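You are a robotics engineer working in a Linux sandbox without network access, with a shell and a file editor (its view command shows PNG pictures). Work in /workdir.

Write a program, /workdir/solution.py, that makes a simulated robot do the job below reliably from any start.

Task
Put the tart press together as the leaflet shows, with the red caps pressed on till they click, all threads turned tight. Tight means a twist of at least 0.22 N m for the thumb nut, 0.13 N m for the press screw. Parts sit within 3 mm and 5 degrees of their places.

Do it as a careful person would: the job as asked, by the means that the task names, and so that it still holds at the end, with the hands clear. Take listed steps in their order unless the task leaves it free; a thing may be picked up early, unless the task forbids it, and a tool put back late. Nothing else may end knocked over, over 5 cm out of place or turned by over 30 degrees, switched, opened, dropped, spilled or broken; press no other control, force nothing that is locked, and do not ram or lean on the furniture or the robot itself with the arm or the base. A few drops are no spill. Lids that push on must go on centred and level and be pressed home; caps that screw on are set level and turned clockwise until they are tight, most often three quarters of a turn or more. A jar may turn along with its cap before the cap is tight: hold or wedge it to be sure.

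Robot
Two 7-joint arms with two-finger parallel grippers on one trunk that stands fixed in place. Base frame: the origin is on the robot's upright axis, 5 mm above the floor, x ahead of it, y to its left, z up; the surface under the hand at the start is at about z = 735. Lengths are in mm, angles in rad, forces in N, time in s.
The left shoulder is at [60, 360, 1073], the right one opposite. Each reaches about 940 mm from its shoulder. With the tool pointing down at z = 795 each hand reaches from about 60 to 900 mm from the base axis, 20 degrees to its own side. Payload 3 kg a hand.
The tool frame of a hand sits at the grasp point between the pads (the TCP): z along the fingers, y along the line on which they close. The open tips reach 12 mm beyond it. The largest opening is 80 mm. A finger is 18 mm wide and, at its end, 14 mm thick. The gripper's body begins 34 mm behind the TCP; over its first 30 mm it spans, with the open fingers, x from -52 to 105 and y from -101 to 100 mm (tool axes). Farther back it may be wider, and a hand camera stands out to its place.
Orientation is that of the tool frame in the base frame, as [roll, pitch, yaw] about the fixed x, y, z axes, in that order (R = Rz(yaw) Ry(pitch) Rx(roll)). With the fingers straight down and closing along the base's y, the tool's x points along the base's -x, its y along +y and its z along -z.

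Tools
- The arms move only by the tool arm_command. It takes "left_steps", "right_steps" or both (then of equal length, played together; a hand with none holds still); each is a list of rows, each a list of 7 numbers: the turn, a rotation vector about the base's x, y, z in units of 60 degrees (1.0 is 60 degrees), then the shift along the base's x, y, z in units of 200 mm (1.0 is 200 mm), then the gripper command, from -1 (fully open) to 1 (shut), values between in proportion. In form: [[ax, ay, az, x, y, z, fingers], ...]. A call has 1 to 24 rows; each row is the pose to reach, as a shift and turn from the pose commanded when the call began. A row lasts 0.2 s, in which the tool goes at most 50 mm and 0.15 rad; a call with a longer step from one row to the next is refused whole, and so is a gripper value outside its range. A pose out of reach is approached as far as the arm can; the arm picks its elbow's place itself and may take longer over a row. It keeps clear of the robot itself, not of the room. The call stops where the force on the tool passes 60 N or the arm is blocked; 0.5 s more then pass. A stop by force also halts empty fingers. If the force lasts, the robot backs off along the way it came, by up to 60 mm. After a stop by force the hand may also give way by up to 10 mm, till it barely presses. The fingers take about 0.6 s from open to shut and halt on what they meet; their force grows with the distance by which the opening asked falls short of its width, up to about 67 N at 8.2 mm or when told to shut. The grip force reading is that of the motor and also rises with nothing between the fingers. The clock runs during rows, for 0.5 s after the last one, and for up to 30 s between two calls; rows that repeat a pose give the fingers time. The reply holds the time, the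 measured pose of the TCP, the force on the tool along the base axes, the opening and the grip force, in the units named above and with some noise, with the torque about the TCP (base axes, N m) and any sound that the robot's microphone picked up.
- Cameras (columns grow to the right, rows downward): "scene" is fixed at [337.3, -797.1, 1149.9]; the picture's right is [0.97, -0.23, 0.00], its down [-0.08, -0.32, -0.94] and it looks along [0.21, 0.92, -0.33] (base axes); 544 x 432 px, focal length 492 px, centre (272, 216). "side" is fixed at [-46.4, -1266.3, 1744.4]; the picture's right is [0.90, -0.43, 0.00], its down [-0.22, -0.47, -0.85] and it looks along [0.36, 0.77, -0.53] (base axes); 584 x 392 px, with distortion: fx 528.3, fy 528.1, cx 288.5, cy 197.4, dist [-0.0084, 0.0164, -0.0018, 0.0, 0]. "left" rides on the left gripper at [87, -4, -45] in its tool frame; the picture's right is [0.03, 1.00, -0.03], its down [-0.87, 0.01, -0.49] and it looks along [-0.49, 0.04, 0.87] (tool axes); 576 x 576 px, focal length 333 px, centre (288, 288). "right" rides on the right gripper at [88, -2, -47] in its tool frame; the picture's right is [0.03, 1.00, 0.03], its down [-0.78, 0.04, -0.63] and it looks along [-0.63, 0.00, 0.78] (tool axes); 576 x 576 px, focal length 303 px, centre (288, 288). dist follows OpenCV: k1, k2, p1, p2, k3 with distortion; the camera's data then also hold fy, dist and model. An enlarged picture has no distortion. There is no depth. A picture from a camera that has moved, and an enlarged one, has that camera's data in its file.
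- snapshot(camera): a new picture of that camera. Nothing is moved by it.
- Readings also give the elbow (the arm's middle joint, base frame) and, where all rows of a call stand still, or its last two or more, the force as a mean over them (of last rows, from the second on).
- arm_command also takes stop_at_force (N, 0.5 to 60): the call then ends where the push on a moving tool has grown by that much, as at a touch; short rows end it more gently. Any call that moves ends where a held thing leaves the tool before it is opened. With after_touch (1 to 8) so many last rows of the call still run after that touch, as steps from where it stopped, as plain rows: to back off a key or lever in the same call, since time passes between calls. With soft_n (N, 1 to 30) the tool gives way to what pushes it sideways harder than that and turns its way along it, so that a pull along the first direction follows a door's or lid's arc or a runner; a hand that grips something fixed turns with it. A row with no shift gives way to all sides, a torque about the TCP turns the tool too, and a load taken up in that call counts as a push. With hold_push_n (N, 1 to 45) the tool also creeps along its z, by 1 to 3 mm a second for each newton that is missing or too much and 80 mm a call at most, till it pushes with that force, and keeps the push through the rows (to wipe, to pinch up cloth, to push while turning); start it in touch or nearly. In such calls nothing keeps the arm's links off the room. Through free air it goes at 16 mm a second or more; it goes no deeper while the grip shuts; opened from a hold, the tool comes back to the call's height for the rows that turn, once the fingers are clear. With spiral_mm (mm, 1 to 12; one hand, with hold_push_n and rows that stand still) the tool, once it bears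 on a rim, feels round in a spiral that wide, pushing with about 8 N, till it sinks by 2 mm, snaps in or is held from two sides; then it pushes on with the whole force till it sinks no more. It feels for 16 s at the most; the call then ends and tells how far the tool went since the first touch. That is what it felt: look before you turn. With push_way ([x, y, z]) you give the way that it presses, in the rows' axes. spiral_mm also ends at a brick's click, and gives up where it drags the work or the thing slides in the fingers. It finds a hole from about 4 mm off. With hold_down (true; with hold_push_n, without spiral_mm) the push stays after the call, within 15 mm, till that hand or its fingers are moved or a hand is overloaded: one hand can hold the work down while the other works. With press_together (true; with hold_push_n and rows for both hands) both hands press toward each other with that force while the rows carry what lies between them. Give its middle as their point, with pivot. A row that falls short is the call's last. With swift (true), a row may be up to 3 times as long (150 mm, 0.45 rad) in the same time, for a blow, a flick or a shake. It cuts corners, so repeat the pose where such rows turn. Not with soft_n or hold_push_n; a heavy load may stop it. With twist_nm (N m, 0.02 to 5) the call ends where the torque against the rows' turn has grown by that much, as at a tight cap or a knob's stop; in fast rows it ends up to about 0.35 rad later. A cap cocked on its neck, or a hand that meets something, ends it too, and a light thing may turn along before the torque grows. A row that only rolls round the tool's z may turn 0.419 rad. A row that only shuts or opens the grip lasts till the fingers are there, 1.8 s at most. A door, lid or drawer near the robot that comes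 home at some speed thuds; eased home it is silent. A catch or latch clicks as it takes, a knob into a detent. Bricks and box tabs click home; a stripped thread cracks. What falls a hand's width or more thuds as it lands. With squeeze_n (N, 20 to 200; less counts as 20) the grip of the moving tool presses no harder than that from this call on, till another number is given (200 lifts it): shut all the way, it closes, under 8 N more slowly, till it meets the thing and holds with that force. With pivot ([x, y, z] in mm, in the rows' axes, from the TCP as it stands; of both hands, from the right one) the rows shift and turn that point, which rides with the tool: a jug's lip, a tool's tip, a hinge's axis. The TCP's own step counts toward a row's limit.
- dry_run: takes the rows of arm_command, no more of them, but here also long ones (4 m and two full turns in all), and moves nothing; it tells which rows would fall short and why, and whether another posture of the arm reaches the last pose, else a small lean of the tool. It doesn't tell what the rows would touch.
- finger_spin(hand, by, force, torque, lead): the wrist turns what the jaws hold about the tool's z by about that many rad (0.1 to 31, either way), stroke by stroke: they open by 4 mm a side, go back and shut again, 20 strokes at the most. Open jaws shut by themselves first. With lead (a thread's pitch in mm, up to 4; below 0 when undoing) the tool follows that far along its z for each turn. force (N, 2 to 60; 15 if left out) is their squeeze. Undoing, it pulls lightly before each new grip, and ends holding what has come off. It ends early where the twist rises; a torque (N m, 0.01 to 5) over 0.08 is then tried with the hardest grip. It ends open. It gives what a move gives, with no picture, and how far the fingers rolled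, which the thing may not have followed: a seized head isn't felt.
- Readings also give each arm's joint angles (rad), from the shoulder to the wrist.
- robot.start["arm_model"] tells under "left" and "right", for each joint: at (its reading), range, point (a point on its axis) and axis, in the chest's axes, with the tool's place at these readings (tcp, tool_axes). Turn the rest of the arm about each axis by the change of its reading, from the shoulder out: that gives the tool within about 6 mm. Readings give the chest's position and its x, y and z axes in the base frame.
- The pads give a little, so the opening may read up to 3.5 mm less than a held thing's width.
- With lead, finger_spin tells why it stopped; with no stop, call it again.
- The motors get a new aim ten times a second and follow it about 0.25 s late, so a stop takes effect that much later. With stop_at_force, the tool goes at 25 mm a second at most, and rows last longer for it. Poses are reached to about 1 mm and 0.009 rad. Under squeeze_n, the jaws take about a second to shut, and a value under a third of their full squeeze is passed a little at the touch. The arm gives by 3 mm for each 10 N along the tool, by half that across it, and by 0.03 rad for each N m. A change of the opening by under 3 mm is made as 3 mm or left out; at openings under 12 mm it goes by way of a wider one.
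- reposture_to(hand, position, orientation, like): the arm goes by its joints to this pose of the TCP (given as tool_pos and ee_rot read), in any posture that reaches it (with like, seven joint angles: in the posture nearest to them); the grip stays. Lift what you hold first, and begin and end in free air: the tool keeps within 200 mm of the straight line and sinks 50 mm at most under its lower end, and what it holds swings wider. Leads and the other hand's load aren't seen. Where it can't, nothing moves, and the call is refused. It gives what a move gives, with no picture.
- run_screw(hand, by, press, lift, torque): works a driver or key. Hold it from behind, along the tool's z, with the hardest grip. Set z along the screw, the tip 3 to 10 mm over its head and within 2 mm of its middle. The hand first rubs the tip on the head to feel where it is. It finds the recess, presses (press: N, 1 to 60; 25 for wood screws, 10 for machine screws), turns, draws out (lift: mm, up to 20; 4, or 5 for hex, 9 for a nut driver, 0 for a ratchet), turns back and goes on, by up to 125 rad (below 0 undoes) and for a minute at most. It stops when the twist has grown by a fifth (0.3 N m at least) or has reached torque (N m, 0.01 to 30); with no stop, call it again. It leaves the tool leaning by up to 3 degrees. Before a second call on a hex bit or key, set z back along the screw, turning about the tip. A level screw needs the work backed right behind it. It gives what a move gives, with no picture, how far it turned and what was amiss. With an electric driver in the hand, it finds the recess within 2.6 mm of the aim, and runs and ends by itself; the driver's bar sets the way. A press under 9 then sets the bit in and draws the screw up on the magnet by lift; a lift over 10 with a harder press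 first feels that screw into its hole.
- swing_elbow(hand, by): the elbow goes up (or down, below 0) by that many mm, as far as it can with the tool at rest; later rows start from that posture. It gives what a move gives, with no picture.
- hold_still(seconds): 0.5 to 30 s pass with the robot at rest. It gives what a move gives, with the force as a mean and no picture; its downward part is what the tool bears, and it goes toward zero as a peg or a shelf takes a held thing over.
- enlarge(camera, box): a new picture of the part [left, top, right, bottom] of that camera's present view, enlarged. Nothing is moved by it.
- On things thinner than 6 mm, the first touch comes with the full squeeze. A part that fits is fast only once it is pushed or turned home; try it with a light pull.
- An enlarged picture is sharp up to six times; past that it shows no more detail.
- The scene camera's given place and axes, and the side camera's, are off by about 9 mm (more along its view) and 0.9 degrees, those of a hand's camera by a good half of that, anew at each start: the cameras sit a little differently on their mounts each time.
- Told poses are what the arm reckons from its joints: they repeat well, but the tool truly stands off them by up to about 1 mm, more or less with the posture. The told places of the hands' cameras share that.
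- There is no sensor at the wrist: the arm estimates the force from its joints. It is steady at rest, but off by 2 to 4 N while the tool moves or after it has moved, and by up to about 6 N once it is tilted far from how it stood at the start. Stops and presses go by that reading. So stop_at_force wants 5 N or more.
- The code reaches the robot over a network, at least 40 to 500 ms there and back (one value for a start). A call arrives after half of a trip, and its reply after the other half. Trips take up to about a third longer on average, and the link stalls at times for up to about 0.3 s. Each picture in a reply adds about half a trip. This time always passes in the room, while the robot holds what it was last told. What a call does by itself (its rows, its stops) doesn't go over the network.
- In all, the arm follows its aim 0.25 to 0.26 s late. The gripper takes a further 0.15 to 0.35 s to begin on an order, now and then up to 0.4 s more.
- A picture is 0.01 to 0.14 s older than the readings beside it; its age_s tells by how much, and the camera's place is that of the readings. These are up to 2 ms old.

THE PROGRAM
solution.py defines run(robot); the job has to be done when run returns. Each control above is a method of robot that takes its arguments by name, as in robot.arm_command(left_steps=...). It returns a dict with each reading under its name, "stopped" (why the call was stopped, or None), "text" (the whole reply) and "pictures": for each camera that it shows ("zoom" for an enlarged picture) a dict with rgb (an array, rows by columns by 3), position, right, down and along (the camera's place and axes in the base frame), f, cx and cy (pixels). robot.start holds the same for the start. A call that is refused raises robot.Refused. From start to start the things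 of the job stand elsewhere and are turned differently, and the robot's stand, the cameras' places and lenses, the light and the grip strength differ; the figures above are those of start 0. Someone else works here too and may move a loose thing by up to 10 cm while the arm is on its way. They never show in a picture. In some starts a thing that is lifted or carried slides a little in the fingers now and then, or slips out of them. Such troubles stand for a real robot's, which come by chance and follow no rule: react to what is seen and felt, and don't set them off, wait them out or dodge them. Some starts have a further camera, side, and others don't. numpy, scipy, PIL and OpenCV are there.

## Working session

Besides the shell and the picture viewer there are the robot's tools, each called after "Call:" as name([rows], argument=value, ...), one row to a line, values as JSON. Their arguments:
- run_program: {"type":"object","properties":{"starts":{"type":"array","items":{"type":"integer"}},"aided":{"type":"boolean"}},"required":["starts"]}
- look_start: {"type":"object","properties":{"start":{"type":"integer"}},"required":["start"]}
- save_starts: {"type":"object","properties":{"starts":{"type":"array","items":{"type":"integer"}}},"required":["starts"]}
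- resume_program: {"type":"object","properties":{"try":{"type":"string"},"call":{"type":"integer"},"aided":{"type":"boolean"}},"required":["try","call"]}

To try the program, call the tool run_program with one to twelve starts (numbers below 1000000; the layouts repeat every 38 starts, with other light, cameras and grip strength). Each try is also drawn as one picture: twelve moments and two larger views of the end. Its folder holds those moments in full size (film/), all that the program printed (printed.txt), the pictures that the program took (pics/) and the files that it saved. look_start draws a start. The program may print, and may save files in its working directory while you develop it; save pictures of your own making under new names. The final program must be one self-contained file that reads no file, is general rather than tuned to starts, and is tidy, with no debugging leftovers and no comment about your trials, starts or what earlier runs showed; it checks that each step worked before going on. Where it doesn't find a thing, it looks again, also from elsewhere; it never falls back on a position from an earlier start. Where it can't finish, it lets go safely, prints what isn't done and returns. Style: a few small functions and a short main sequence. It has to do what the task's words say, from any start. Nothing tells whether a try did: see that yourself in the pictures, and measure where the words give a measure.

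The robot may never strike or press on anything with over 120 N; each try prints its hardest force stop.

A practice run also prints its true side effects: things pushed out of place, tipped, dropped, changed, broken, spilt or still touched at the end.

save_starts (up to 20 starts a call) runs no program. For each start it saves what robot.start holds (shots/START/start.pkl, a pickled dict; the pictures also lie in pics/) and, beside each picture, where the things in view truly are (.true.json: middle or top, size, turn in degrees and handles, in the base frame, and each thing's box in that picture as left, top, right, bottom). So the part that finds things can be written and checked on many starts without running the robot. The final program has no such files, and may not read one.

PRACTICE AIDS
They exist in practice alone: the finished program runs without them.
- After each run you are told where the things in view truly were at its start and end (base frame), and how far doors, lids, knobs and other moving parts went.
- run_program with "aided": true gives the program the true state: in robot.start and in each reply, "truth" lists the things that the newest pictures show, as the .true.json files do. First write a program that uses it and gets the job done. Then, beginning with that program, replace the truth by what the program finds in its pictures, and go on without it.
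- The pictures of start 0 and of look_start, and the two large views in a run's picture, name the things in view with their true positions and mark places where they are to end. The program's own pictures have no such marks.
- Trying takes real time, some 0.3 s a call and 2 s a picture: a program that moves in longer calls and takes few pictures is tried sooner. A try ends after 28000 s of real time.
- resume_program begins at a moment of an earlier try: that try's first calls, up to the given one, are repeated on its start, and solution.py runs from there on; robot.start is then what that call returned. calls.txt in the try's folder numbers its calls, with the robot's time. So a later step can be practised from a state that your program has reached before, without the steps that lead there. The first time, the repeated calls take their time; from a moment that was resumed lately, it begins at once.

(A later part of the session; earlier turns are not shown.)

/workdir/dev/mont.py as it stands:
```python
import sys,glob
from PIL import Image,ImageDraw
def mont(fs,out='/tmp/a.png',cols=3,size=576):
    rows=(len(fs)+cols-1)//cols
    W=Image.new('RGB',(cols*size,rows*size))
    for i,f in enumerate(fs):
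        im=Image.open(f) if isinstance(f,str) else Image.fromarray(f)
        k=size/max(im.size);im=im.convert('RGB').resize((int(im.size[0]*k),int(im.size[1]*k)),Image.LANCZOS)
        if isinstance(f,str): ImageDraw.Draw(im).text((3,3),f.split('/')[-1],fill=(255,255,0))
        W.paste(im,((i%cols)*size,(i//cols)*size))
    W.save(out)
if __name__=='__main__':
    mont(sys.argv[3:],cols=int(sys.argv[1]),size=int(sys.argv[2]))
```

```bash
cd /workdir/dev/src; cat g_arm.py i_scene.py j_plan.py
```

```text
# ---------------------------------------------------------------- the arms

DOWN = pitched(np.pi)       # the tool pointing down, its camera toward -x


def downward(at, yaw=0.0):
    return frame(at, (0, 0, yaw)) @ DOWN


class Linkage:
    """An arm's kinematics, for many postures at once."""

    def __init__(self, start, side):
        model = start["arm_model"][side]
        self.chest = frame(start["chest position"], turn_of(np.transpose(start["chest axes"])))
        self.tool = frame(model["tcp"], turn_of(np.transpose(model["tool_axes"])))
        self.at, self.range, self.point, self.axis = (np.array(model[key]) for key in ("at", "range", "point", "axis"))
        self.sign = 1 if side == "left" else -1

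    def forward(self, joints):
        """The tool's poses, and a point and the axis of each joint."""
        poses, points, axes = np.tile(self.chest, (len(joints), 1, 1)), [], []
        for point, axis, angles in zip(self.point, self.axis, (joints - self.at).T):
            step = np.tile(np.eye(4), (len(joints), 1, 1))
            step[:, :3, :3] = Rotation.from_rotvec(angles[:, None] * axis).as_matrix()
            step[:, :3, 3] = point - step[:, :3, :3] @ point
            poses = poses @ step
            points.append(poses[:, :3] @ (*point, 1))
            axes.append(poses[:, :3, :3] @ axis)
        return poses @ self.tool, np.stack(points, 1), np.stack(axes, 1)

    def solve(self, poses):
        """Joints for the poses, with the elbow up and a little inward, and their strain: under 1 is workable."""
        poses, rule = np.array(poses), np.array([0, 0.3, 1, 0, 0, 0, 0])
        joints = np.tile([0, 0.3, 0, 2, 0, 0.9, -0.8], (len(poses), 1))
        for _ in range(25):
            now, points, axes = self.forward(joints)
            miss = np.c_[(poses - now)[:, :3, 3] / 300,
                         Rotation.from_matrix((poses @ inv(now))[:, :3, :3]).as_rotvec(), -joints @ rule]
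            slopes = np.dstack([np.cross(axes, now[:, None, :3, 3] - points) / 300, axes, np.tile(rule, (len(poses), 1))])
            step = np.linalg.solve(slopes @ slopes.transpose(0, 2, 1) + 1e-3 * np.eye(7), slopes @ miss[..., None])[..., 0]
            joints += np.c_[step[:, :6].clip(-0.3, 0.3), step[:, 6]]
        middle = self.range.mean(1)
        joints = (joints - middle + np.pi) % (2 * np.pi) - np.pi + middle
        spare = np.minimum(joints - self.range[:, 0], self.range[:, 1] - joints)
        spare[:, 3] = np.minimum(joints[:, 3] - 0.5, 0.1 + 5 * spare[:, 3])
        return joints, np.maximum((0.7 - spare.min(1)) / 0.6, norm(miss, axis=1) / 0.003)

    def balls(self, joints):
        """Middles of balls of 62 mm radius that make up wrist, forearm and elbow."""
        _, points, axes = self.forward(joints)
        wrist, elbow = points[:, 5], points[:, 3]
        return np.stack([wrist + share * (elbow - wrist) + self.sign * side * axes[:, 5]
                         for share in (0, 0.2, 0.4) for side in (-70, 30)]
                        + [elbow + side * axes[:, 3] for side in (-55, 55)], 1)


class Arm:
    def __init__(self, robot, side):
        self.robot, self.side, self.links = robot, side, Linkage(robot.start, side)
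        self.sign = self.links.sign
        self.rest = downward((350, 330 * self.sign, 1100))
        self.mount = np.eye(4)      # how the camera stands off its told place
        self.fingers = -1.0
        self.read(robot.start)
        self.aim = self.pose

    def read(self, reply):
        def reading(name):
            return np.array(reply[f"{self.side}_{name}"])

        self.pose = frame(reading("tool_pos"), Rotation.from_euler("xyz", reading("ee_rot")).as_rotvec())
        self.force, self.torque, self.joints = reading("contact_force"), reading("wrist_torque"), reading("joint angles")
        self.opening = float(reading("gripper_width"))

    def arrive(self, reply, aim, slack=3):
        """Take in a move's reply. Where the move fell short, the robot goes on from the pose it reached."""
        self.read(reply)
        miss = inv(aim) @ self.pose
        strayed = norm(miss[:3, 3]) > slack or norm(turn_of(miss)) > 0.03
        if (strayed or reply['stopped']) and 'as much as was asked' not in str(reply['stopped']): note('   move', self.side, miss[:3, 3], turn_of(miss) * 1000, self.force)  # dev
        self.aim = self.pose if strayed or reply["stopped"] else aim

    def look(self):
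        return View(self.robot.snapshot(camera=self.side)["pictures"][self.side], self)

    def move(self, *goals, opening=None, step=45, hold=0, **options):
        """Go straight through these poses and stay for so many rows. Returns the last reply."""
        if opening is not None:
            self.fingers = float(np.clip(1 - opening / 40, -1, 1))
        poses = [self.aim]
        for start, goal in zip([self.aim, *goals], goals):
            shift, turn = (goal - start)[:3, 3], turn_of(inv(start) @ goal)
            shares = np.linspace(0, 1, int(max(norm(shift) / step, norm(turn) / 0.13)) + 2)[1:]
            poses += [frame(shift * share) @ start @ frame(turn=turn * share) for share in shares]
        poses = poses[1:] + poses[-1:] * hold
        for first in range(0, len(poses), 22):
            rows = [[*(turn_of(pose @ inv(self.aim)) * 3 / np.pi).tolist(),
                     *((pose - self.aim)[:3, 3] / 200).tolist(), self.fingers] for pose in poses[first:first + 22]]
            reply = self.robot.arm_command(**{f"{self.side}_steps": rows}, **options)
            self.arrive(reply, poses[first + len(rows) - 1])
            if reply["stopped"]:
                break
        return reply

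    def go(self, *goals, **options):
        """A straight move through free air."""
        if self.move(*goals, **options)["stopped"] or norm((self.pose - goals[-1])[:3, 3]) > 8:
            raise Trouble(f"the {self.side} hand did not get where it was sent")

    def swing(self, goal):
        """A move by the joints through free air, which ends in the arm's usual posture."""
        angles = Rotation.from_matrix(goal[:3, :3]).as_euler("xyz")
        self.arrive(self.robot.reposture_to(hand=self.side, position=goal[:3, 3].tolist(), orientation=angles.tolist(),
                                            like=self.links.solve([goal])[0][0].tolist()), goal)
        if abs(self.joints - self.links.solve([goal])[0][0]).max() > .1: note('  posture', self.joints, self.links.solve([goal]))  # dev
        if norm((self.pose - goal)[:3, 3]) > 8:
            raise Trouble(f"the {self.side} arm did not get where it was sent")

    def feel(self, goal, force=6, step=3):
        """Go slowly toward the goal till the hand meets something. Returns whether it did."""
        start = self.aim
        touched = bool(self.move(goal, step=step, stop_at_force=force)["stopped"])
        if touched:
            way = unit((goal - start)[:3, 3])
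            self.aim = frame(way * (way @ (self.pose - goal)[:3, 3])) @ goal
        return touched

    def grip(self, squeeze):
        self.move(opening=0, hold=7, squeeze_n=squeeze)

    def open(self, opening):
        self.move(opening=opening, hold=3)


# ---------------------------------------------------------------- what is where

class Scene:
    """The table, the press so far, the loose parts and what else stands about."""

    def __init__(self, arms):
        self.arms, self.loose, self.placed, self.clutter = arms, [], [], np.zeros((0, 3))
        views, bases = [], []
        for arm in arms:
            arm.swing(arm.rest)
        for arm in arms:
            views += survey(arm)
            bases.append(calibrate(arm, views[-len(SURVEY):]))
            arm.swing(arm.rest)
        *at, yaw, self.scale = np.mean(bases, 0)
        self.shapes = {name: shape.scaled(self.scale) for name, shape in SHAPES.items()}
        self.base = Thing("base", self.shapes["base"], frame(at, (0, 0, yaw)))
        self.table = at[2] - PLATE * self.scale
        edges = EdgeMap(views, self.table, *WORK_AREA)
        self.wall, self.leaflet = find_wall(views, self.table), find_leaflet(edges, self.scale)
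        self.read_table(edges)

    def look_again(self, shift):
        """Find all loose things anew, from places shifted by so much."""
        views = []
        for arm in self.arms:
            views += [view.mask_hand() for view in survey(arm, shift)]
            arm.swing(arm.rest)
        self.read_table(EdgeMap(views, self.table, *WORK_AREA))

    def read_table(self, edges):
        self.loose = self.find(edges, [name for name in KINDS for _ in self.free_seats(name)])
        note('loose', [(t.name, int(t.at[0]), int(t.at[1]), t.score) for t in self.loose])  # dev
        self.clutter = self.find_clutter(edges)

    def taken(self, things, margin):
        """A test for places that lie on these things or the base, or under the leaflet, or in the wall."""
        def test(points):
            card = apply(inv(self.leaflet.pose), points)
            return ((tree.query(points[..., :2], distance_upper_bound=margin)[0] < margin)
                    | (card[..., 0] > -margin) & (abs(card[..., 1]) < self.leaflet.shape.radius + margin)
                    | (apply(inv(self.wall), points)[..., 1] > -25 - margin))

        tree = cKDTree(np.vstack([thing.cloud for thing in [self.base, *things]])[:, :2])
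        return test

    def find(self, edges, names, known=()):
        """Those of the named parts that the edges show, apart from the known things."""
        taken = self.taken(known, 3)
        found = [thing for name in set(names) - {"screw"}
                 for thing in find_standing(edges, name, self.shapes[name], KINDS[name].rim * self.scale, KINDS[name].colour, 8)
                 if thing.score > 0.6 and taken(thing.cloud).mean() < 0.4]
        parts = pick_out(found, names)
        missing = list((Counter(names) - Counter(part.name for part in parts)).elements())
        taken = self.taken([*known, *parts], 5)
        found = [thing for name in set(missing) if not self.shapes[name].boxes
                 for thing in find_lying(edges, name, self.shapes[name], KINDS[name].colour, taken)
                 if thing.score > 0.15 and taken(thing.cloud).mean() < 0.4]
        return parts + pick_out(found, missing)

    def find_clutter(self, edges):
        """Points on the wooden block and on the low things that are no parts."""
        taken = self.taken(self.loose, 12)
        blocks = [block for wide, high in ((32, 40), (20, 64)) for block in find_standing(
            edges, "block", Shape(boxes=[((-32, -wide, 0), (32, wide, high))], scale=self.scale), high * self.scale, "wood", 20)
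            if block.at[0] > 380 and not taken(block.at) and block.score > 0.3]
        cells = np.argwhere(norm(edges.at(20)[::2, ::2], axis=2) > 0.45) * 2 + edges.low
        rims = np.c_[cells, np.full(len(cells), self.table + 22)]
        note('blocks', [(b.at, b.score) for b in blocks], len(rims[~taken(rims)]))  # dev
        return np.vstack([rims[~taken(rims)], *(block.cloud for block in pick_out(blocks, ["block"]))])

    @property
    def press(self):
        return [self.base] + [part.put(self.base.pose @ part.pose) for part in self.placed]

    def obstacles(self, but=None):
        things = [self.leaflet, *self.press, *self.loose]
        return np.vstack([self.clutter, *(thing.cloud for thing in things if thing is not but)])

    def seat(self, name, x):
        return self.base.pose @ frame(np.array([x, 0, KINDS[name].level]) * self.scale)

    def free_seats(self, name):
        return [x for x in KINDS[name].seats
                if not any(part.name == name and abs(part.at[0] - x) < 20 for part in self.placed)]

    def sight_base(self, view, others=()):
        """Take the base's place from this view, as the arm reckons it in its present posture."""
        seen = refine(self.base, [view], (1, 1, 1, 0, 0, 0.005), (2, 1.2, 0.7), [*self.press[1:], *others])
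        note('  base', seen.at - self.base.at, turn_of(seen.pose @ inv(self.base.pose))[2] * 1000, seen.score)  # dev
        if seen.score > 0.3:
            self.base = seen


# ---------------------------------------------------------------- planning

def room(scene, pose, balls, opening, points):
    """How far a hand and its arm stay from the points, and, but for the fingers, from table and wall."""
    boxes, near = hand_boxes(opening), apply(inv(pose), points)
    near = near[(abs(near - (25, 0, -120)) < (125, 135, 165)).all(1)][:, None]
    gaps = np.maximum(boxes[:, 0] - near, near - boxes[:, 1])
    gaps = norm(np.maximum(gaps, 0), axis=2) + np.minimum(gaps.max(2), 0)
    corners, high = apply(pose, HAND_CORNERS), points[points[:, 2] > balls[:, 2].min() - 90]
    return min(gaps.min(initial=30), cdist(balls, high).min(initial=92) - 62,
               corners[:, 2].min() - scene.table, -apply(inv(scene.wall), corners)[:, 1].max(),
               balls[:, 2].min() - scene.table - 70, -apply(inv(scene.wall), balls)[:, 1].max() - 70)


def ranked(scene, arm, poses, opening, points):
    """Those of the hand poses that can be taken, as (cost, pose), cheapest first."""
    points = points[norm(points[:, :2] - poses[0][:2, 3], axis=1) < 400]
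    joints, strains = arm.links.solve(poses)
    found = []
    for pose, balls, strain in zip(poses, arm.links.balls(joints), strains):
        strain = max(strain, *((400 - norm((pose - other.rest)[:2, 3])) / 150 for other in scene.arms if other is not arm))
        if strain < 1 and (gap := room(scene, pose, balls, opening, points)) > 1:
            found.append((strain ** 2 + 12 / min(gap, 15) + 0.05 * pose[0, 0], pose))
    return sorted(found, key=lambda option: option[0])


def turns(shape):
    """The turns about its axis under which a part stays the same."""
    return [yawed(angle) for angle in np.arange(0, 6.28, np.pi if shape.boxes else np.pi / 36)]


def usual_grip(scene, name):
    """The hand's pose on a part, in the part's frame. On the ram bar it leans, to keep the camera off the posts."""
    return rise(KINDS[name].tips * scene.scale + 12) @ pitched(0.35 * (name == "ram bar")) @ DOWN


def jaw(scene, name):
    """The opening with which the hand comes to a part and leaves it."""
    return KINDS[name].width * scene.scale + 11


def travel(scene, arm, goal, load=None, **options):
    """Go up, across and down to the goal, as low as leaves room. load is a part in the hand's frame."""
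    for other in scene.arms:
        if other is not arm and goal is not arm.rest and norm(other.pose - other.rest) > 10:
            travel(scene, other, other.rest)
    points, start = scene.obstacles(), arm.aim
    tree = cKDTree(points)
    for height in scene.table + np.arange(80, 360, 30):
        up, over = (rise(max(height - pose[2, 3], 0)) @ pose for pose in (start, goal))
        joints = np.linspace(*arm.links.solve([up, over])[0], 30)
        if all(room(scene, pose, balls, 80, points) > 20
               and (not load or tree.query(apply(pose, load.cloud[::3]))[0].min() > 20)
               for pose, balls in zip(arm.links.forward(joints)[0], arm.links.balls(joints))):
            break
    note('  travel', height - scene.table)  # dev
    arm.go(up)
    arm.swing(over)
    arm.go(goal, **options)


def plan(scene, name):
    """The easiest way to bring a part of that name to a free seat: arm, part, seat, hand at the part, hand at the seat."""
    kind, shape, options = KINDS[name], scene.shapes[name], []
    grips = [turn @ usual_grip(scene, name) for turn in turns(shape)]
    for arm in scene.arms:
        picks = [(part, *option) for part in scene.loose if part.name == name for option in
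                 ranked(scene, arm, [part.pose @ grip for grip in grips], jaw(scene, name), scene.obstacles(part))[:1]]
        places = [(x, *option) for x in scene.free_seats(name) for option in ranked(
            scene, arm, [rise(drop(scene, name)) @ scene.seat(name, x) @ grip for grip in grips], jaw(scene, name),
            above(scene.obstacles(), scene.seat(name, x)[2, 3] + kind.tips * scene.scale + 1))[:1]]
        options += [(cost + more + norm(arm.pose - pick) / 1000, arm, part, x, pick, place)
                    for (part, cost, pick), (x, more, place) in product(picks, places)]
    note('options', [(o[0], o[1].side, o[3]) for o in options])  # dev
    return min(options, key=lambda option: option[0])[1:] if options else None


def above(points, height):
    return points[points[:, 2] > height]


def drop(scene, name):
    """How far a part slides down its post by itself, since the post's top would meet the palm."""
    kind = KINDS[name]
    return max((POST_TOP - kind.level - kind.tips) * scene.scale - 42, 0) * (kind.seats == POSTS)
```

```bash
cd /workdir/dev/src; cat k_work.py z_dev.py; cat ../n.sh ../build.sh
```

```text
# ---------------------------------------------------------------- handling the parts

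def sight_loose(scene, arm, part):
    view, others = arm.look().mask_hand(), [thing for thing in [*scene.press, *scene.loose]
                                            if thing is not part and norm(thing.at - part.at) < 200]
    seen = best_shift(part, [view], level_shifts(4, 1), 1, others)
    seen = refine(seen, [view], (3, 3, 0.5, 0, 0, 0.05 * bool(part.shape.boxes)), (1.5, 1, 0.6), others)
    note('  loose', seen.at - part.at, seen.score); show(view, seen)  # dev
    if seen.score < 0.3:
        raise Trouble(f"the {part.name} is not where it was")
    return seen


def sight_held(view, held):
    """The part in the hand's frame, as the view shows it."""
    seen = refine(held.put(view.hand @ held.pose), [view], (1, 0.3, 1, 0.003, 0.03, 0.003), (2, 1.2, 0.7), axes=view.hand)
    seen.pose = inv(view.hand) @ seen.pose
    note('  held', seen.at, seen.pose[:2, 2] * 1000, seen.score); show(view, seen.put(view.hand @ seen.pose))  # dev
    if seen.score < 0.25:
        raise Trouble(f"the {held.name} is not between the fingers")
    return seen


def pick(scene, arm, part, pose):
    """Grip the part at that pose and lift it. Returns it in the hand's frame."""
    travel(scene, arm, rise(70) @ pose, opening=jaw(scene, part.name), hold=2)
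    seen = sight_loose(scene, arm, part)
    pose = seen.pose @ inv(part.pose) @ pose
    arm.go(rise(25) @ pose)
    if arm.feel(pose, 8, 5):
        raise Trouble(f"something is in the way of the {part.name}")
    held = sight_held(arm.look().mask_hand(), part.put(inv(arm.pose) @ seen.pose))
    arm.grip(KINDS[part.name].squeeze)
    note('  gripped', arm.opening, KINDS[part.name].width * scene.scale, held.at, arm.force)  # dev
    scene.loose.remove(part)
    arm.go(rise(40) @ pose, step=20)
    return held


def place(scene, arm, held, x, pose):
    kind, name = KINDS[held.name], held.name
    turn = yawed(turn_of(inv(scene.seat(name, x)) @ pose @ held.pose)[2])
    if held.shape.boxes:
        turn = yawed(np.pi * (turn[0, 0] < 0))
    lead = (kind.entry - kind.level) * scene.scale
    travel(scene, arm, rise(lead + 25) @ scene.seat(name, x) @ turn @ inv(held.pose), held, hold=3)
    view = arm.look().mask_hand()
    held = sight_held(view, held)
    scene.sight_base(view, [held.put(view.hand @ held.pose)])
    home = scene.seat(name, x) @ turn @ inv(held.pose)
    arm.go(rise(lead + 3) @ home, step=15, hold=3)
    note('  over', (arm.pose - arm.aim)[:3, 3], arm.force)  # dev
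    touched = arm.feel(rise(drop(scene, name) or -4) @ home)
    note('  down', touched, (arm.pose - home)[:3, 3], drop(scene, name), arm.force)  # dev
    return held, home


def let_go(scene, arm, held, x):
    pose = arm.pose @ held.pose
    arm.open(jaw(scene, held.name))
    arm.go(rise(60) @ arm.aim, step=20, hold=2)
    view = arm.look().mask_hand()
    pose[:3, 3] = scene.seat(held.name, x)[:3, 3]
    part = held.put(pose)
    scene.sight_base(view, [part])
    seen = best_shift(part, [view], spread(-3, 15, 1)[:, None] * (0, 0, 1), 1, scene.press)
    seen = refine(seen, [view], (0.5, 0.5, 3, 0.02, 0.02, 0.01), (2, 1.2, 0.7), scene.press)
    note('  seated', (inv(scene.seat(held.name, x)) @ seen.pose)[:3, 3], seen.pose[:2, 2] * 1000, seen.score); show(view, seen)  # dev
    scene.placed.append(seen.put(inv(scene.base.pose) @ seen.pose))


def mount(scene, name):
    arm, part, x, at_part, at_seat = plan(scene, name)
    note(name, arm.side, part.at, x, at_part[:3, 0], at_seat[:3, 0])  # dev
    held = pick(scene, arm, part, at_part)
    held, home = place(scene, arm, held, x, at_seat)
    let_go(scene, arm, held, x)


def run(robot):
    scene = Scene([Arm(robot, "left"), Arm(robot, "right")])
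    for name in list(KINDS)[:6]:
        while scene.free_seats(name):
            keep(scene, name)  # dev
            try:
                mount(scene, name)
            except Trouble as trouble:
                note('TROUBLE', trouble)  # dev
                if 'fingers' not in str(trouble) and 'where it was' not in str(trouble) or max(a.fingers for a in scene.arms) == 1: raise  # dev
                for arm in scene.arms:
                    travel(scene, arm, arm.rest)
                scene.look_again(0)


# ---- dev hooks
import pickle, os, time, traceback, io
np.set_printoptions(precision=2, suppress=True, linewidth=220)
DEV = dict(calls=0, time=0, shown=0, t0=time.time(), log=[])
def _fmt(x):
    if isinstance(x, (float, np.floating)): return f'{x:.2f}'
    if isinstance(x, (list, tuple)): return '(' + ' '.join(map(_fmt, x)) + ')'
    if isinstance(x, np.ndarray) and x.ndim == 1: return '[' + ' '.join(map(_fmt, x)) + ']'
    return str(x)
def note(*a):
    with open('notes.txt', 'a') as f: f.write(f"{DEV['calls']} " + ' '.join(map(_fmt, a)) + '\n')
def heard(reply):
    return {k: v for k, v in reply.items() if k not in DEV['keys'] and 'mean force' not in k and 'as much as was asked' not in str(v)}
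def show(view, *things):
    im = np.clip(np.exp(view.image) - 20, 0, 255).astype('u1')
    for t in things:
        for u in view.outline(t.shape, t.pose)[1]: cv2.circle(im, tuple((u * 16).round().astype(int)), 10, (255, 0, 255), -1, cv2.LINE_AA, 4)
    DEV['shown'] += 1
    cv2.imwrite(f"o{DEV['calls']:03d}_{DEV['shown']:03d}.jpg", im[..., ::-1])
class _P(pickle.Pickler):
    def persistent_id(self, o):
        if isinstance(o, _Spy): return 'robot'
        if isinstance(o, type) and globals().get(o.__name__) is o and o.__module__ == Arm.__module__: return o.__name__
class _U(pickle.Unpickler):
    def persistent_load(self, n): return DEV.get('robot') if n == 'robot' else globals()[n]
def keep(state, name=''):
    note('== keep', name, 'sim', DEV['time'], 'real', time.time() - DEV['t0'])
    with open(f"s{DEV['calls']:03d}.pkl", 'wb') as f: _P(f).dump(state)
def restore(path): return _U(open(path, 'rb')).load()
class _Spy:
    def __init__(s, robot): s.r = robot; s.start = robot.start; s.Refused = robot.Refused
    def __getattr__(s, n):
        def call(**k):
            DEV['calls'] += 1
            r = getattr(s.r, n)(**k)
            DEV['time'] = r.get('time_s', DEV['time']); DEV['truth'] = r.get('truth', DEV.get('truth'))
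            if 'time_s' in r:
                DEV['last'] = r
                if heard(r): note('   *', n, heard(r))
            return r
        return call
_look = Arm.look
def _logged_look(self):
    pic = self.robot.snapshot(camera=self.side)['pictures'][self.side]
    DEV['log'].append(dict(pic, rgb=cv2.imencode('.png', pic['rgb'])[1], tag=DEV['calls'], p=self.pose[:3, 3], R=self.pose[:3, :3], w=self.opening, side=self.side, mount=self.mount, truth=DEV.get('truth')))
    return View(pic, self)
Arm.look = _logged_look
_run, _Scene = run, Scene
def run(robot):
    DEV['robot'] = spy = _Spy(robot)
    DEV['keys'] = set(robot.start) | {'stopped', 'text', 'pictures', 'truth'} | {f"{s} joints allow a turn about the tool's z of" for s in ('left', 'right')}
    DEV['keys'] = {k for k in DEV['keys'] if 'sound' not in k and 'heard' not in k}
    if robot.start.get('time_s', 1) > 0:
        path = open('/workdir/dev/resume.txt').read().strip(); old = restore(path); DEV['calls'] = int(path.split('/s')[-1][:-4])
        def init(self, arms):
            self.__dict__.update(old.__dict__); arms[:] = old.arms
        Scene.__init__ = init
    try:
        if os.path.exists('/workdir/dev/exp.py'): exec(open('/workdir/dev/exp.py').read(), globals())
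        _run(spy)
    except Exception:
        note('\n'.join(l for l in traceback.format_exc().splitlines()[4:] if '^^' not in l and '~~' not in l)); print(traceback.format_exc()[-100:])
    note('== end sim', DEV['time'], 'real', time.time() - DEV['t0'])
    pickle.dump(DEV['log'], open('log.pkl', 'wb'))
#!/bin/bash
cd /workdir; d=$(ls -d runs/* | tail -1); cat $d/notes.txt | cut -c1-${1:-220}
#!/bin/bash
# dev build (hooks) by default; "final" strips the dev lines
cd /workdir
if [ "$1" = final ]; then cat dev/src/[a-y]*.py | grep -v '# dev$' > solution.py; else cat dev/src/*.py > solution.py; fi
python3 -c "import ast;ast.parse(open('/workdir/solution.py').read())" && wc -l solution.py
```

Call:
resume_program(try="014_start0", call=118, aided=true)

```text
start 0: the program ran to its end; ended at 524 s after 155 calls; force stops 0; side effects: none; picture: runs/015_start0/film.png
truly, at the start (base frame, mm): press die middle [605.0, 419.0, 744.0], turned -105.0 degrees; fluted tart tin middle [374.0, -148.0, 743.0], turned -85.0 degrees; press plunger middle [523.0, 28.0, 762.0], turned -65.0 degrees; stop sleeve middle [620.0, -232.0, 756.0], turned -159.0 degrees; guide bush middle [441.0, -84.0, 744.0], turned 46.0 degrees; press die middle [780.0, -194.0, 744.0], turned -137.0 degrees; fluted tart tin middle [481.0, 70.0, 743.0], turned -95.0 degrees; press plunger middle [466.0, 390.0, 762.0], turned -29.0 degrees; stop sleeve middle [751.0, 198.0, 756.0], turned -109.0 degrees; guide bush middle [568.0, -328.0, 744.0], turned -138.0 degrees; ram bar middle [668.0, 79.0, 740.0], turned -79.0 degrees; thrust pad middle [456.0, 153.0, 743.0], turned 27.0 degrees; press bridge middle [741.0, 17.0, 742.0], turned -86.0 degrees; plunger cap middle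 [729.0, -179.0, 743.0], turned -91.0 degrees; thumb nut middle [809.0, -46.0, 742.0], turned 1.0 degrees; plunger cap middle [748.0, -146.0, 743.0], turned -89.0 degrees
truly, at the end (base frame, mm): press die middle [590.0, 69.0, 762.0], turned -163.0 degrees; fluted tart tin middle [593.0, -20.0, 767.0], turned -23.0 degrees; press plunger middle [593.0, -20.0, 789.0], turned -3.0 degrees; stop sleeve middle [593.0, -73.0, 774.0], turned -165.0 degrees; guide bush middle [441.0, -84.0, 744.0], turned 46.0 degrees; press die middle [592.0, -20.0, 762.0], turned -75.0 degrees; fluted tart tin middle [590.0, 69.0, 767.0], turned -158.0 degrees; press plunger middle [589.0, 68.0, 789.0], turned -87.0 degrees; stop sleeve middle [587.0, 122.0, 774.0], turned -107.0 degrees; guide bush middle [568.0, -328.0, 744.0], turned -138.0 degrees; ram bar middle [668.0, 79.0, 740.0], turned -79.0 degrees; thrust pad middle [456.0, 153.0, 743.0], turned 27.0 degrees; press bridge middle [741.0, 17.0, 742.0], turned -86.0 degrees; plunger cap middle [729.0, -179.0, 743.0], turned -91.0 degrees; thumb nut middle [809.0, -46.0, 742.0], turned 1.0 degrees; plunger cap middle [748.0, -146.0, 743.0], turned -89.0 degrees
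ene, name)
    ^^^^^^^^^^^^^^^^^^^^^^^^^^^^^^
TypeError: cannot unpack non-iterable NoneType object
```

```bash
/workdir/dev/n.sh
```

```text
118 == keep tin sim 0 real 74.50
118 options ((2.59 left 48) (2.93 right 48))
118 tin left [481.49 70.42 733.68] 48 [-1.00 0.09 -0.00] [-0.52 0.85 -0.00]
118   travel 80.00
121   travel 80.00
125   loose [-0.55 -0.36 -0.00] 0.74
128   held [-0.36 0.12 24.72] [-1.86 -0.64] 0.17
128 TROUBLE the tin is not between the fingers
128   travel 80.00
131   travel 80.00
178 loose ((bridge 742 16 1.27) (ram bar 669 79 1.24) (sleeve 621 -232 1.48) (sleeve 751 197 1.45) (pad 456 152 1.44) (nut 809 -45 1.36) (cap 749 -145 1.34) (nut 723 343 1.34) (bush 569 -328 1.31) (cap 730 -179 1.31) (bu
178 blocks (([706.06 -283.25 733.68] 0.39)) 998
178 == keep tin sim 329.00 real 149.46
178 options ((2.55 left 48))
178 tin left [400.38 112.77 733.68] 48 [-1.00 -0.00 0.00] [-0.52 0.85 -0.00]
178   travel 80.00
182   loose [-0.69 0.29 -0.05] 0.74
185   held [0.05 0.44 24.67] [0.74 -0.67] 0.66
186   gripped 44.30 44.65 [0.05 0.44 24.67] [-1.20 -1.90 1.30]
187   travel 170.00
191   held [0.01 0.32 24.75] [10.79 -0.50] 0.65
191   base [-0.21 0.51 -1.45] 0.61 0.71
192   over [0.47 0.09 0.29] [-0.90 -0.60 0.30]
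193   down True [0.47 0.19 2.17] 0.00 [-1.00 -0.50 0.50]
196   base [0.13 -0.08 -0.21] -0.96 0.83
196   seated [0.23 -0.18 0.91] [-6.08 6.16] 0.70
196 == keep plunger sim 379.00 real 180.97
196 options ((2.60 left -48) (2.52 left 48) (2.57 left -48) (2.49 left 48) (3.04 right -48) (3.13 right 48))
196 plunger left [467.34 389.90 733.68] 48 [-1.00 0.00 -0.00] [-0.52 0.85 -0.00]
196   travel 140.00
200   loose [-0.91 0.29 0.11] 0.62
203   held [0.03 0.50 32.80] [-1.65 3.65] 0.56
204   gripped 19.50 20.46 [0.03 0.50 32.80] [-1.80 -0.80 0.20]
205   travel 200.00
209   held [0.10 0.29 32.90] [-4.87 3.63] 0.48
209   base [0.04 -0.06 0.06] 1.19 0.81
210   over [-0.34 -0.29 0.30] [-1.40 -1.20 -0.20]
211   down True [-0.04 -0.69 1.18] 0.00 [-1.60 -0.60 0.10]
214   base [0.08 -0.02 -0.19] -0.99 0.81
214   seated [-0.08 0.19 1.79] [-5.21 -7.44] 0.58
214 == keep plunger sim 410.60 real 207.20
214 options ((2.59 left -48) (3.03 right -48))
214 plunger left [524.28 27.26 733.68] -48 [-1.00 0.00 -0.00] [-0.47 -0.88 0.00]
214   travel 170.00
218   loose [-1.16 -0.01 0.15] 0.66
221   held [0.42 0.10 32.34] [-5.17 1.52] 0.64
222   gripped 19.70 20.46 [0.42 0.10 32.34] [-0.60 -1.30 0.50]
223   travel 170.00
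227   held [1.05 0.08 32.34] [-14.11 1.52] 0.62
227   base [-0.20 -0.42 0.04] 0.55 0.81
228   over [-0.01 -0.63 -0.20] [-0.10 0.20 -1.00]
229   down True [0.49 -0.83 0.98] 0.00 [-0.50 -0.90 -0.10]
232   base [0.31 -0.02 0.36] -2.96 0.80
232   seated [-0.46 -0.53 1.36] [12.31 -3.55] 0.63
232 == keep sleeve sim 442.90 real 232.24
232 options ((4.07 left -105) (3.98 left 105) (4.13 right -105) (4.44 right 105))
232 sleeve left [751.85 197.50 733.68] 105 [-1.00 -0.00 -0.00] [-1.00 -0.03 -0.00]
232   travel 140.00
236   loose [-0.17 0.27 -0.15] 0.95
239   held [-0.12 0.07 42.05] [-1.71 -1.54] 0.87
240   gripped 22.70 24.18 [-0.12 0.07 42.05] [-1.00 -1.60 -0.50]
241   travel 140.00
245   held [-0.34 -0.03 42.01] [0.66 -1.45] 0.91
245   base [-0.24 0.35 -0.15] 1.31 0.78
246   over [-0.37 -0.04 -0.10] [-2.20 -0.40 -0.50]
248   down False [0.43 -0.04 41.38] 41.72 [-0.60 -2.70 -1.30]
251   base [-0.02 0.04 -0.17] 1.17 0.80
251   seated [-0.10 -0.22 -0.65] [3.66 -1.85] 0.79
251 == keep sleeve sim 478.80 real 262.60
251 options ((4.13 right -105))
251 sleeve right [621.16 -232.74 733.68] -105 [-1.00 -0.00 -0.00] [-1.00 -0.03 -0.00]
251   travel 80.00
254   travel 80.00
258   loose [0.00 0.25 0.02] 0.95
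261   held [0.02 -0.06 41.00] [6.38 1.62] 0.92
262   gripped 23.30 24.18 [0.02 -0.06 41.00] [-1.00 -1.00 1.10]
263   travel 170.00
267   held [0.30 0.06 40.76] [-3.29 1.60] 0.85
267   base [0.32 -0.25 1.64] 0.20 0.77
268   over [-0.18 0.54 -0.11] [-0.30 0.30 2.80]
270   down False [0.22 0.14 41.27] 41.72 [-0.60 0.20 0.80]
273   base [-0.21 -0.12 0.31] -0.42 0.79
273   seated [-0.07 -0.32 -0.53] [-3.73 -3.55] 0.81
273 == keep ram bar sim 523.40 real 293.99
273 options ()
273   File "solution.py", line 988, in run
    mount(scene, name)
  File "solution.py", line 975, in mount
    arm, part, x, at_part, at_seat = plan(scene, name)
TypeError: cannot unpack non-iterable NoneType object
273 == end sim 523.40 real 294.07
```

View /workdir/runs/015_start0/film.png

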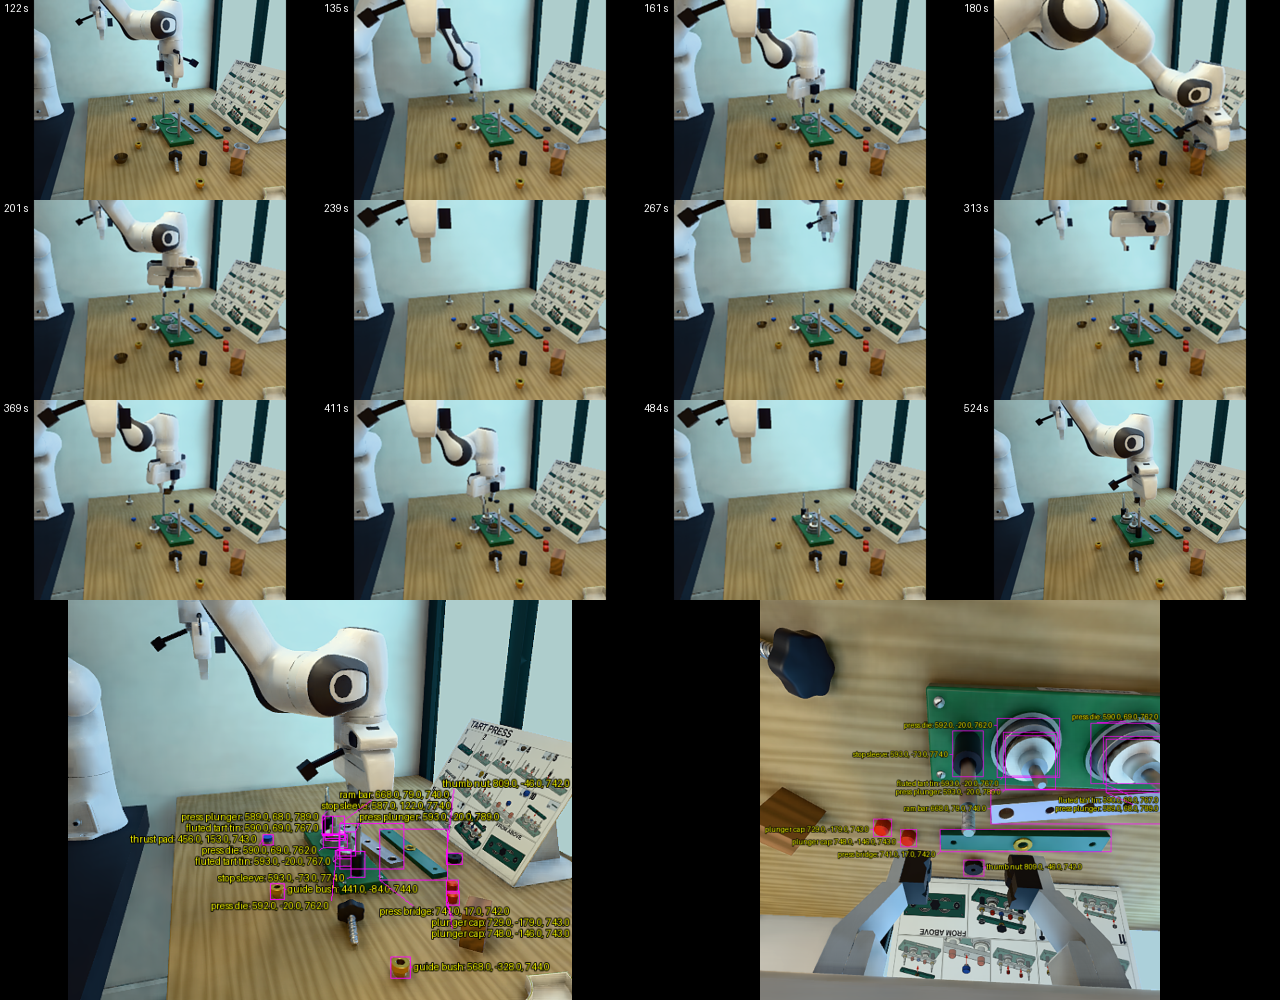

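```bash
cd /workdir; cat dev/off.py; ls runs/015_start0 | tr '\n' ' '; ls runs/015_start0/film; cat dev/src/h_calib.py dev/src/f_find.py dev/src/d_search.py
```

```text
# offline helpers: load sources and logged pictures
import glob,pickle,types,sys,time,numpy as np,cv2
sys.path.insert(0,'/workdir/dev')
from mont import mont
np.set_printoptions(precision=2,suppress=True,linewidth=200)
for f in sorted(glob.glob('/workdir/dev/src/[a-y]*.py')): exec(compile(open(f).read(),f,'exec'))
def load(path):
    L=pickle.load(open(path,'rb'));arms={s:types.SimpleNamespace(side=s,mount=np.eye(4),sign=1 if s=='left' else -1) for s in('left','right')};V=[];truth=None
    for l in L:
        if not isinstance(l,dict): truth=l;continue
        a=arms[l['side']];a.pose=np.eye(4);a.pose[:3,:3]=l['R'];a.pose[:3,3]=l['p'];a.opening=l['w']
        if 'mount' in l: a.mount=l['mount']
        v=View(l,a);v.rgb=l['rgb'];v.tag=l['tag'];V.append(v)
    return V,arms,truth
def overlay(v,things,others=()):
    im=v.rgb.copy()
    for t in things:
        for u in v.outline(t.shape,t.pose,others)[1]: cv2.circle(im,tuple((u*16).round().astype(int)),12,(255,0,255),-1,cv2.LINE_AA,4)
    return im
NAMES={'press die':'die','fluted tart tin':'tin','press plunger':'plunger','stop sleeve':'sleeve','guide bush':'bush','ram bar':'ram bar','thrust pad':'pad','press bridge':'bridge','plunger cap':'cap','thumb nut':'nut'}
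def survey_of(st):
    M=pickle.load(open('/workdir/dev/cal.pkl','rb'))
    V,arms,truth=load(f'/workdir/runs/008_start{st}/log.pkl')
    for s in arms: arms[s].mount=frame(M[st,s][:3],M[st,s][3:6])
    n=(M[st,'left']+M[st,'right'])/2
    return [v.mask_hand() for v in V[:7]+V[8:15]],frame(n[6:9],(0,0,n[9])),n[10],truth
calls.txt film film.png log.pkl notes.txt o125_001.jpg o128_002.jpg o182_003.jpg o185_004.jpg o191_005.jpg o196_006.jpg o200_007.jpg o203_008.jpg o209_009.jpg o214_010.jpg o218_011.jpg o221_012.jpg o227_013.jpg o232_014.jpg o236_015.jpg o239_016.jpg o245_017.jpg o251_018.jpg o258_019.jpg o261_020.jpg o267_021.jpg o273_022.jpg pics printed.txt s118.pkl s178.pkl s196.pkl s214.pkl s232.pkl s251.pkl s273.pkl solution.py 00_122s.png
01_135s.png
02_161s.png
03_180s.png
04_201s.png
05_239s.png
06_267s.png
07_313s.png
08_369s.png
09_411s.png
10_484s.png
11_524s.png
PADS = Shape(boxes=[((-8.5, y, -5.4), (8.5, y + 9.2, 11.2)) for y in (40, -49.2)])
SURVEY = [(560, 300, 0), (760, 300, 0), (740, 50, 0), (600, 50, -1.57), (560, 50, 0), (360, 50, 0), (360, 320, 0)]


def look_from(arm, poses):
    for pose in poses:
        arm.swing(pose)
        arm.open(80)
        yield arm.look()


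def survey(arm, shift=0):
    return list(look_from(arm, [downward((x + shift, y * arm.sign, 1080), yaw * arm.sign) for x, y, yaw in SURVEY]))


def calibrate(arm, views):
    """Set the arm's camera mount from its open pads and the base. Returns the base's x, y, z, yaw and scale."""
    def pads(numbers):
        arm.mount = frame(numbers[:3], numbers[3:6])
        return [(bare, PADS, bare.hand)] * 3

    def pads_and_base(numbers):
        pose = frame(numbers[6:9], (0, 0, numbers[9])) @ np.diag([*[numbers[10]] * 3, 1])
        return pads(numbers) + [(view, SHAPES["base"], pose) for view in views]

    bare, camera = deepcopy(views[0], {id(arm): arm}), views[0].told[:3, :3]
    bare.image = np.mean([view.image for view in views], 0)
    shifts = grid(spread(-12, 12, 1.5), spread(-12, 12, 1.5), spread(-24, 24, 2)).reshape(-1, 3)
    seen = best_shift(Thing("pads", PADS, bare.hand), [bare], shifts @ camera.T)
    mount = fit(pads, [*(bare.hand[:3, 3] - seen.at) @ camera, 0, 0, 0], (2, 1.5, 1, 0.6), [10] * 3 + [1e-6] * 3)
    pads(mount)
    edges = EdgeMap([view.mask_hand() for view in views], 740, (380, -350), (850, 450))
    pose, _ = max((match for scale in (0.94, 0.99) for foot in range(0, 37, 6) for match in
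                   edges.matches(SHAPES["base"].scaled(scale), 7 * scale, foot, 1, np.arange(0, np.pi, 0.06), 3)),
                  key=lambda match: match[1])
    doubt = [3] * 3 + [0.005] * 3 + [10] * 3 + [0.1, 0.02]
    numbers = fit(pads_and_base, [*mount, *pose[:3, 3], turn_of(pose)[2], 0.965], (10, 8, 6, 4, 3, 2, 1.5, 1), doubt)
    note('cal', arm.side, numbers[:3], numbers[3:6] * 1000, numbers[6:9], numbers[9:] * 1000)  # dev
    over = [downward(numbers[6:9] + (0, 0, 190), -yaw * arm.sign) for yaw in (0, 1.57, 3.14)]
    views = [view.mask_hand() for view in look_from(arm, over)]
    numbers = fit(pads_and_base, numbers, (2, 1.5, 1, 0.7, 0.5), doubt)
    note('cal', arm.side, numbers[:3], numbers[3:6] * 1000, numbers[6:9], numbers[9:] * 1000)  # dev
    pads(numbers)
    return numbers[6:]


WORK_AREA = (270, -620), (990, 680)
COLOURS = {"grey": (5.1, -0.05, -0.1), "dark": (4, -0.05, 0.05), "brass": (4.7, 0.2, 1), "red": (4.35, 1.1, 0.1),
           "blue": (4.55, -0.9, -0.6), "green": (4.45, -0.9, 0.05), "wood": (4.5, 0.3, 0.4)}
TABLE_LIGHT = 4.9
TO_HUES = np.array([[1 / 3, 1 / 3, 1 / 3], [1, -1, 0], [0, 1, -1]]).T     # from the logarithms of red, green, blue


def best(things):
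    return max(things, key=lambda thing: thing.score)


def nearest_views(views, points, count=3):
    showing = [view for view in views if view.shows(view.project(points)).mean() > 0.7]
    return sorted(showing, key=lambda view: norm(view.camera[:3, 3] - points.mean(0)))[:count]


def colour_miss(thing, views, colour):
    points = (thing.cloud * 0.85 + thing.cloud.mean(0) * 0.15)[None]
    seen = np.median([np.median(sample(view.image, view.project(points))[0], 0) for view in views], 0)
    return max(norm(seen @ TO_HUES - COLOURS[colour]) - 0.4, 0)


def judged(thing, views, colour, doubt, reaches=(3, 2, 1)):
    """The thing refined on its nearest views and scored by its edges and colour."""
    views = nearest_views(views, thing.cloud)
    if views:
        thing = best(refine(thing.put(thing.pose @ yawed(roll)), views, doubt, reaches) for roll in thing.shape.rolls)
        thing.score -= 0.5 * colour_miss(thing, views, colour)
    return thing


def find_standing(edges, name, shape, rim, colour, count=6):
    turns, step = (np.arange(0, np.pi, 0.035), 2) if shape.boxes else ((0,), 1)
    for pose, merit in edges.matches(shape, rim, 0, count, turns, step):
        thing = judged(Thing(name, shape, pose), edges.views, colour, (3, 3, 0, 0, 0, 0.05 * bool(shape.boxes)))
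        thing.score += merit
        yield thing


def resting_poses(shape):
    """The ways in which a turned part can lie, with its middle over the origin."""
    form, middle = shape.turned[0][1], (0, shape.cloud[:, 2].mean())
    hull = ConvexHull(np.vstack([form, form * (-1, 1)]))
    for (a, b), (x, z, offset) in zip(hull.points[hull.simplices], hull.equations):
        if (a - middle) @ (b - a) < 0 < (b - middle) @ (b - a) and x > -1e-6 and z > -0.99:
            pose = rise(-offset) @ pitched(np.arctan2(x, -z))
            yield frame((-apply(pose, shape.cloud)[:, 0].mean(), 0, 0)) @ pose


def find_lying(edges, name, shape, colour, taken, count=3):
    """A turned part on its side or head, sought at the unexplained spots of its colour."""
    cells = grid(*(np.arange(0, n, 3) + a for a, n in zip(edges.low, edges.size)),
                 [edges.level + 0.8 * min(shape.radius, shape.height)])[:, :, 0]
    miss, seen = 0.5, 0.2
    for view in edges.views:
        pixels = view.project(cells)
        shown, hues = sample(view.open, pixels), sample(view.image, pixels) @ TO_HUES
        if shown.any():
            hues[..., 0] += TABLE_LIGHT - np.median(hues[shown > 0, 0])
            miss, seen = miss + shown * norm(hues - COLOURS[colour], axis=2), seen + shown
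    miss = ndimage.gaussian_filter(miss / seen, 1.5)
    miss[taken(cells)] = np.inf
    spots = np.argwhere(miss == ndimage.minimum_filter(miss, 15))
    for spot in sorted(map(tuple, spots), key=lambda cell: miss[cell])[:count]:
        views, shifts = nearest_views(edges.views, cells[spot][None]), level_shifts(20, 2.5)
        for rest in resting_poses(shape):
            poses = [frame((*cells[spot][:2], edges.level), (0, 0, turn)) @ rest
                     for turn in np.arange(0, 6.28 if rest[2, 2] > -0.99 else 0.1, 0.262)]
            things = [best_shift(Thing(name, shape, pose), views, shifts, 2.5) for pose in poses]
            thing = max(things, key=lambda thing: thing.score - 0.3 * taken(thing.cloud).mean())
            yield judged(thing, views, colour, (3, 3, 0.1, 0.002, 0.002, 0.3), (5, 4, 3, 2, 1))


def find_leaflet(edges, scale):
    foot, card = (Shape(boxes=[((0, -212, low), (0.5, 212, high))], scale=scale) for low, high in ((-5, 0), (0, 307)))
    found = []
    for pose, merit in edges.matches(foot, 0, 2, 25, np.arange(-0.3, 0.3, 0.015), 2):
        pose = pose @ pitched(0.553)
        views = nearest_views(edges.views, apply(pose, card.cloud), 4)
        found.append(best_shift(Thing("leaflet", card, pose), views, spread(-60, 60, 2)[:, None] * pose[:3, 1], 3))
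        found[-1].score += merit
    return best(found)


def find_wall(views, table):
    """The pose of the table's left edge, where the wall rises; y points into the wall."""
    edges = EdgeMap(views, table, (330, 400), (930, 850))
    return edges.matches(Shape(boxes=[((-280, 0, -5), (280, 0.5, 0))]), 0, 0, 1, np.arange(-0.2, 0.2, 0.01), 2)[0][0]


def overlap(one, other):
    """The share of one thing's top view that lies in the other's."""
    return np.mean(cKDTree(other.cloud[:, :2]).query(one.cloud[:, :2])[0] < 4)


def pick_out(found, names):
    """The best of the things found, bars first: one for each name, no two in one place."""
    names, chosen = list(names), []
    for thing in sorted(found, key=lambda thing: (not thing.shape.boxes, -thing.score)):
        if thing.name in names and all(max(overlap(thing, other), overlap(other, thing)) < 0.4 for other in chosen):
            names.remove(thing.name)
            chosen.append(thing)
    return chosen


# ---------------------------------------------------------------- finding things

class EdgeMap:
    """The level edges on which several views agree, as seen from above at 1 mm a cell."""

    def __init__(self, views, level, low, high):
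        self.views, self.level, self.low = views, level, np.array(low, float)
        self.size = tuple(np.subtract(high, low).astype(int))
        self.layers = []
        cells = grid(*(np.arange(-100, n + 100) + a for a, n in zip(low, self.size)), [level])[:, :, 0].astype("f4")
        for view in views:
            eye, pixels = view.camera[:3, 3], view.project(cells)
            coarse = np.maximum(norm(cells - eye.astype("f4"), axis=2) / view.f, 1).astype("f4")
            image = sample(view.image, pixels)
            dx, dy = (cv2.Sobel(image, -1, *order, scale=1 / 8) for order in ((0, 1), (1, 0)))
            xx, yy, xy = (cv2.transform(a * b, np.ones((1, 3))) for a, b in ((dx, dx), (dy, dy), (dx, dy)))
            weight = sample(view.open, pixels) / coarse ** 2
            gain = weight / (cv2.dilate(xx + yy, np.ones((3, 3))) + (0.1 / coarse) ** 2)
            self.layers.append((eye, np.dstack([(xx - yy) * gain, 2 * xy * gain, weight]).astype("f4")))

    def at(self, height):
        """Edges at that height over the level: cosine and sine of twice the normal's angle."""
        total = 0
        for eye, layer in self.layers:
            zoom = (eye[2] - self.level) / (eye[2] - self.level - height)
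            row, column = (eye[:2] - self.low) * (1 - zoom) + 100
            total = total + cv2.warpAffine(layer, np.array([[zoom, 0, column], [0, zoom, row]]), self.size[::-1],
                                           flags=cv2.INTER_LINEAR | cv2.WARP_INVERSE_MAP)
        return total[..., :2] / (total[..., 2:] + 0.1)

    def matches(self, shape, rim, foot, count, turns=(0,), step=1):
        """The poses, with the shape's origin at height foot, whose creases at its rim fit best."""
        field = cv2.GaussianBlur(self.at(foot + rim), (0, 0), 0.6 * step)[::step, ::step]
        points, tangents = (np.vstack(column) for column in zip(*shape.creases))
        on_rim = abs(points[:, 2] - rim) < 0.3
        points, tangents = points[on_rim] / step, tangents[on_rim]
        half = int(norm(points[:, :2], axis=1).max()) + 2
        best, best_turn = np.zeros((2, *field.shape[:2]), "f4")
        for turn in turns:
            kernel = np.zeros((2 * half + 1, 2 * half + 1, 2), "f4")
            twice = 2 * (np.arctan2(tangents[:, 1], tangents[:, 0]) + turn)
            cells = np.rint(apply(yawed(turn), points)[:, :2] + half).astype(int)
            np.add.at(kernel, tuple(cells.T), -np.c_[np.cos(twice), np.sin(twice)] / len(points))
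            merit = sum(cv2.filter2D(field[..., k], -1, kernel[..., k], borderType=0) for k in (0, 1))
            best_turn[merit > best] = turn
            best = np.maximum(best, merit)
        peaks = np.argwhere((best == ndimage.maximum_filter(best, 9)) & (best > 0.08))
        peaks = sorted(map(tuple, peaks), key=lambda cell: -best[cell])[:count]
        return [(frame((*(self.low + np.multiply(cell, step)), self.level + foot), (0, 0, best_turn[cell])), best[cell])
                for cell in peaks]
```

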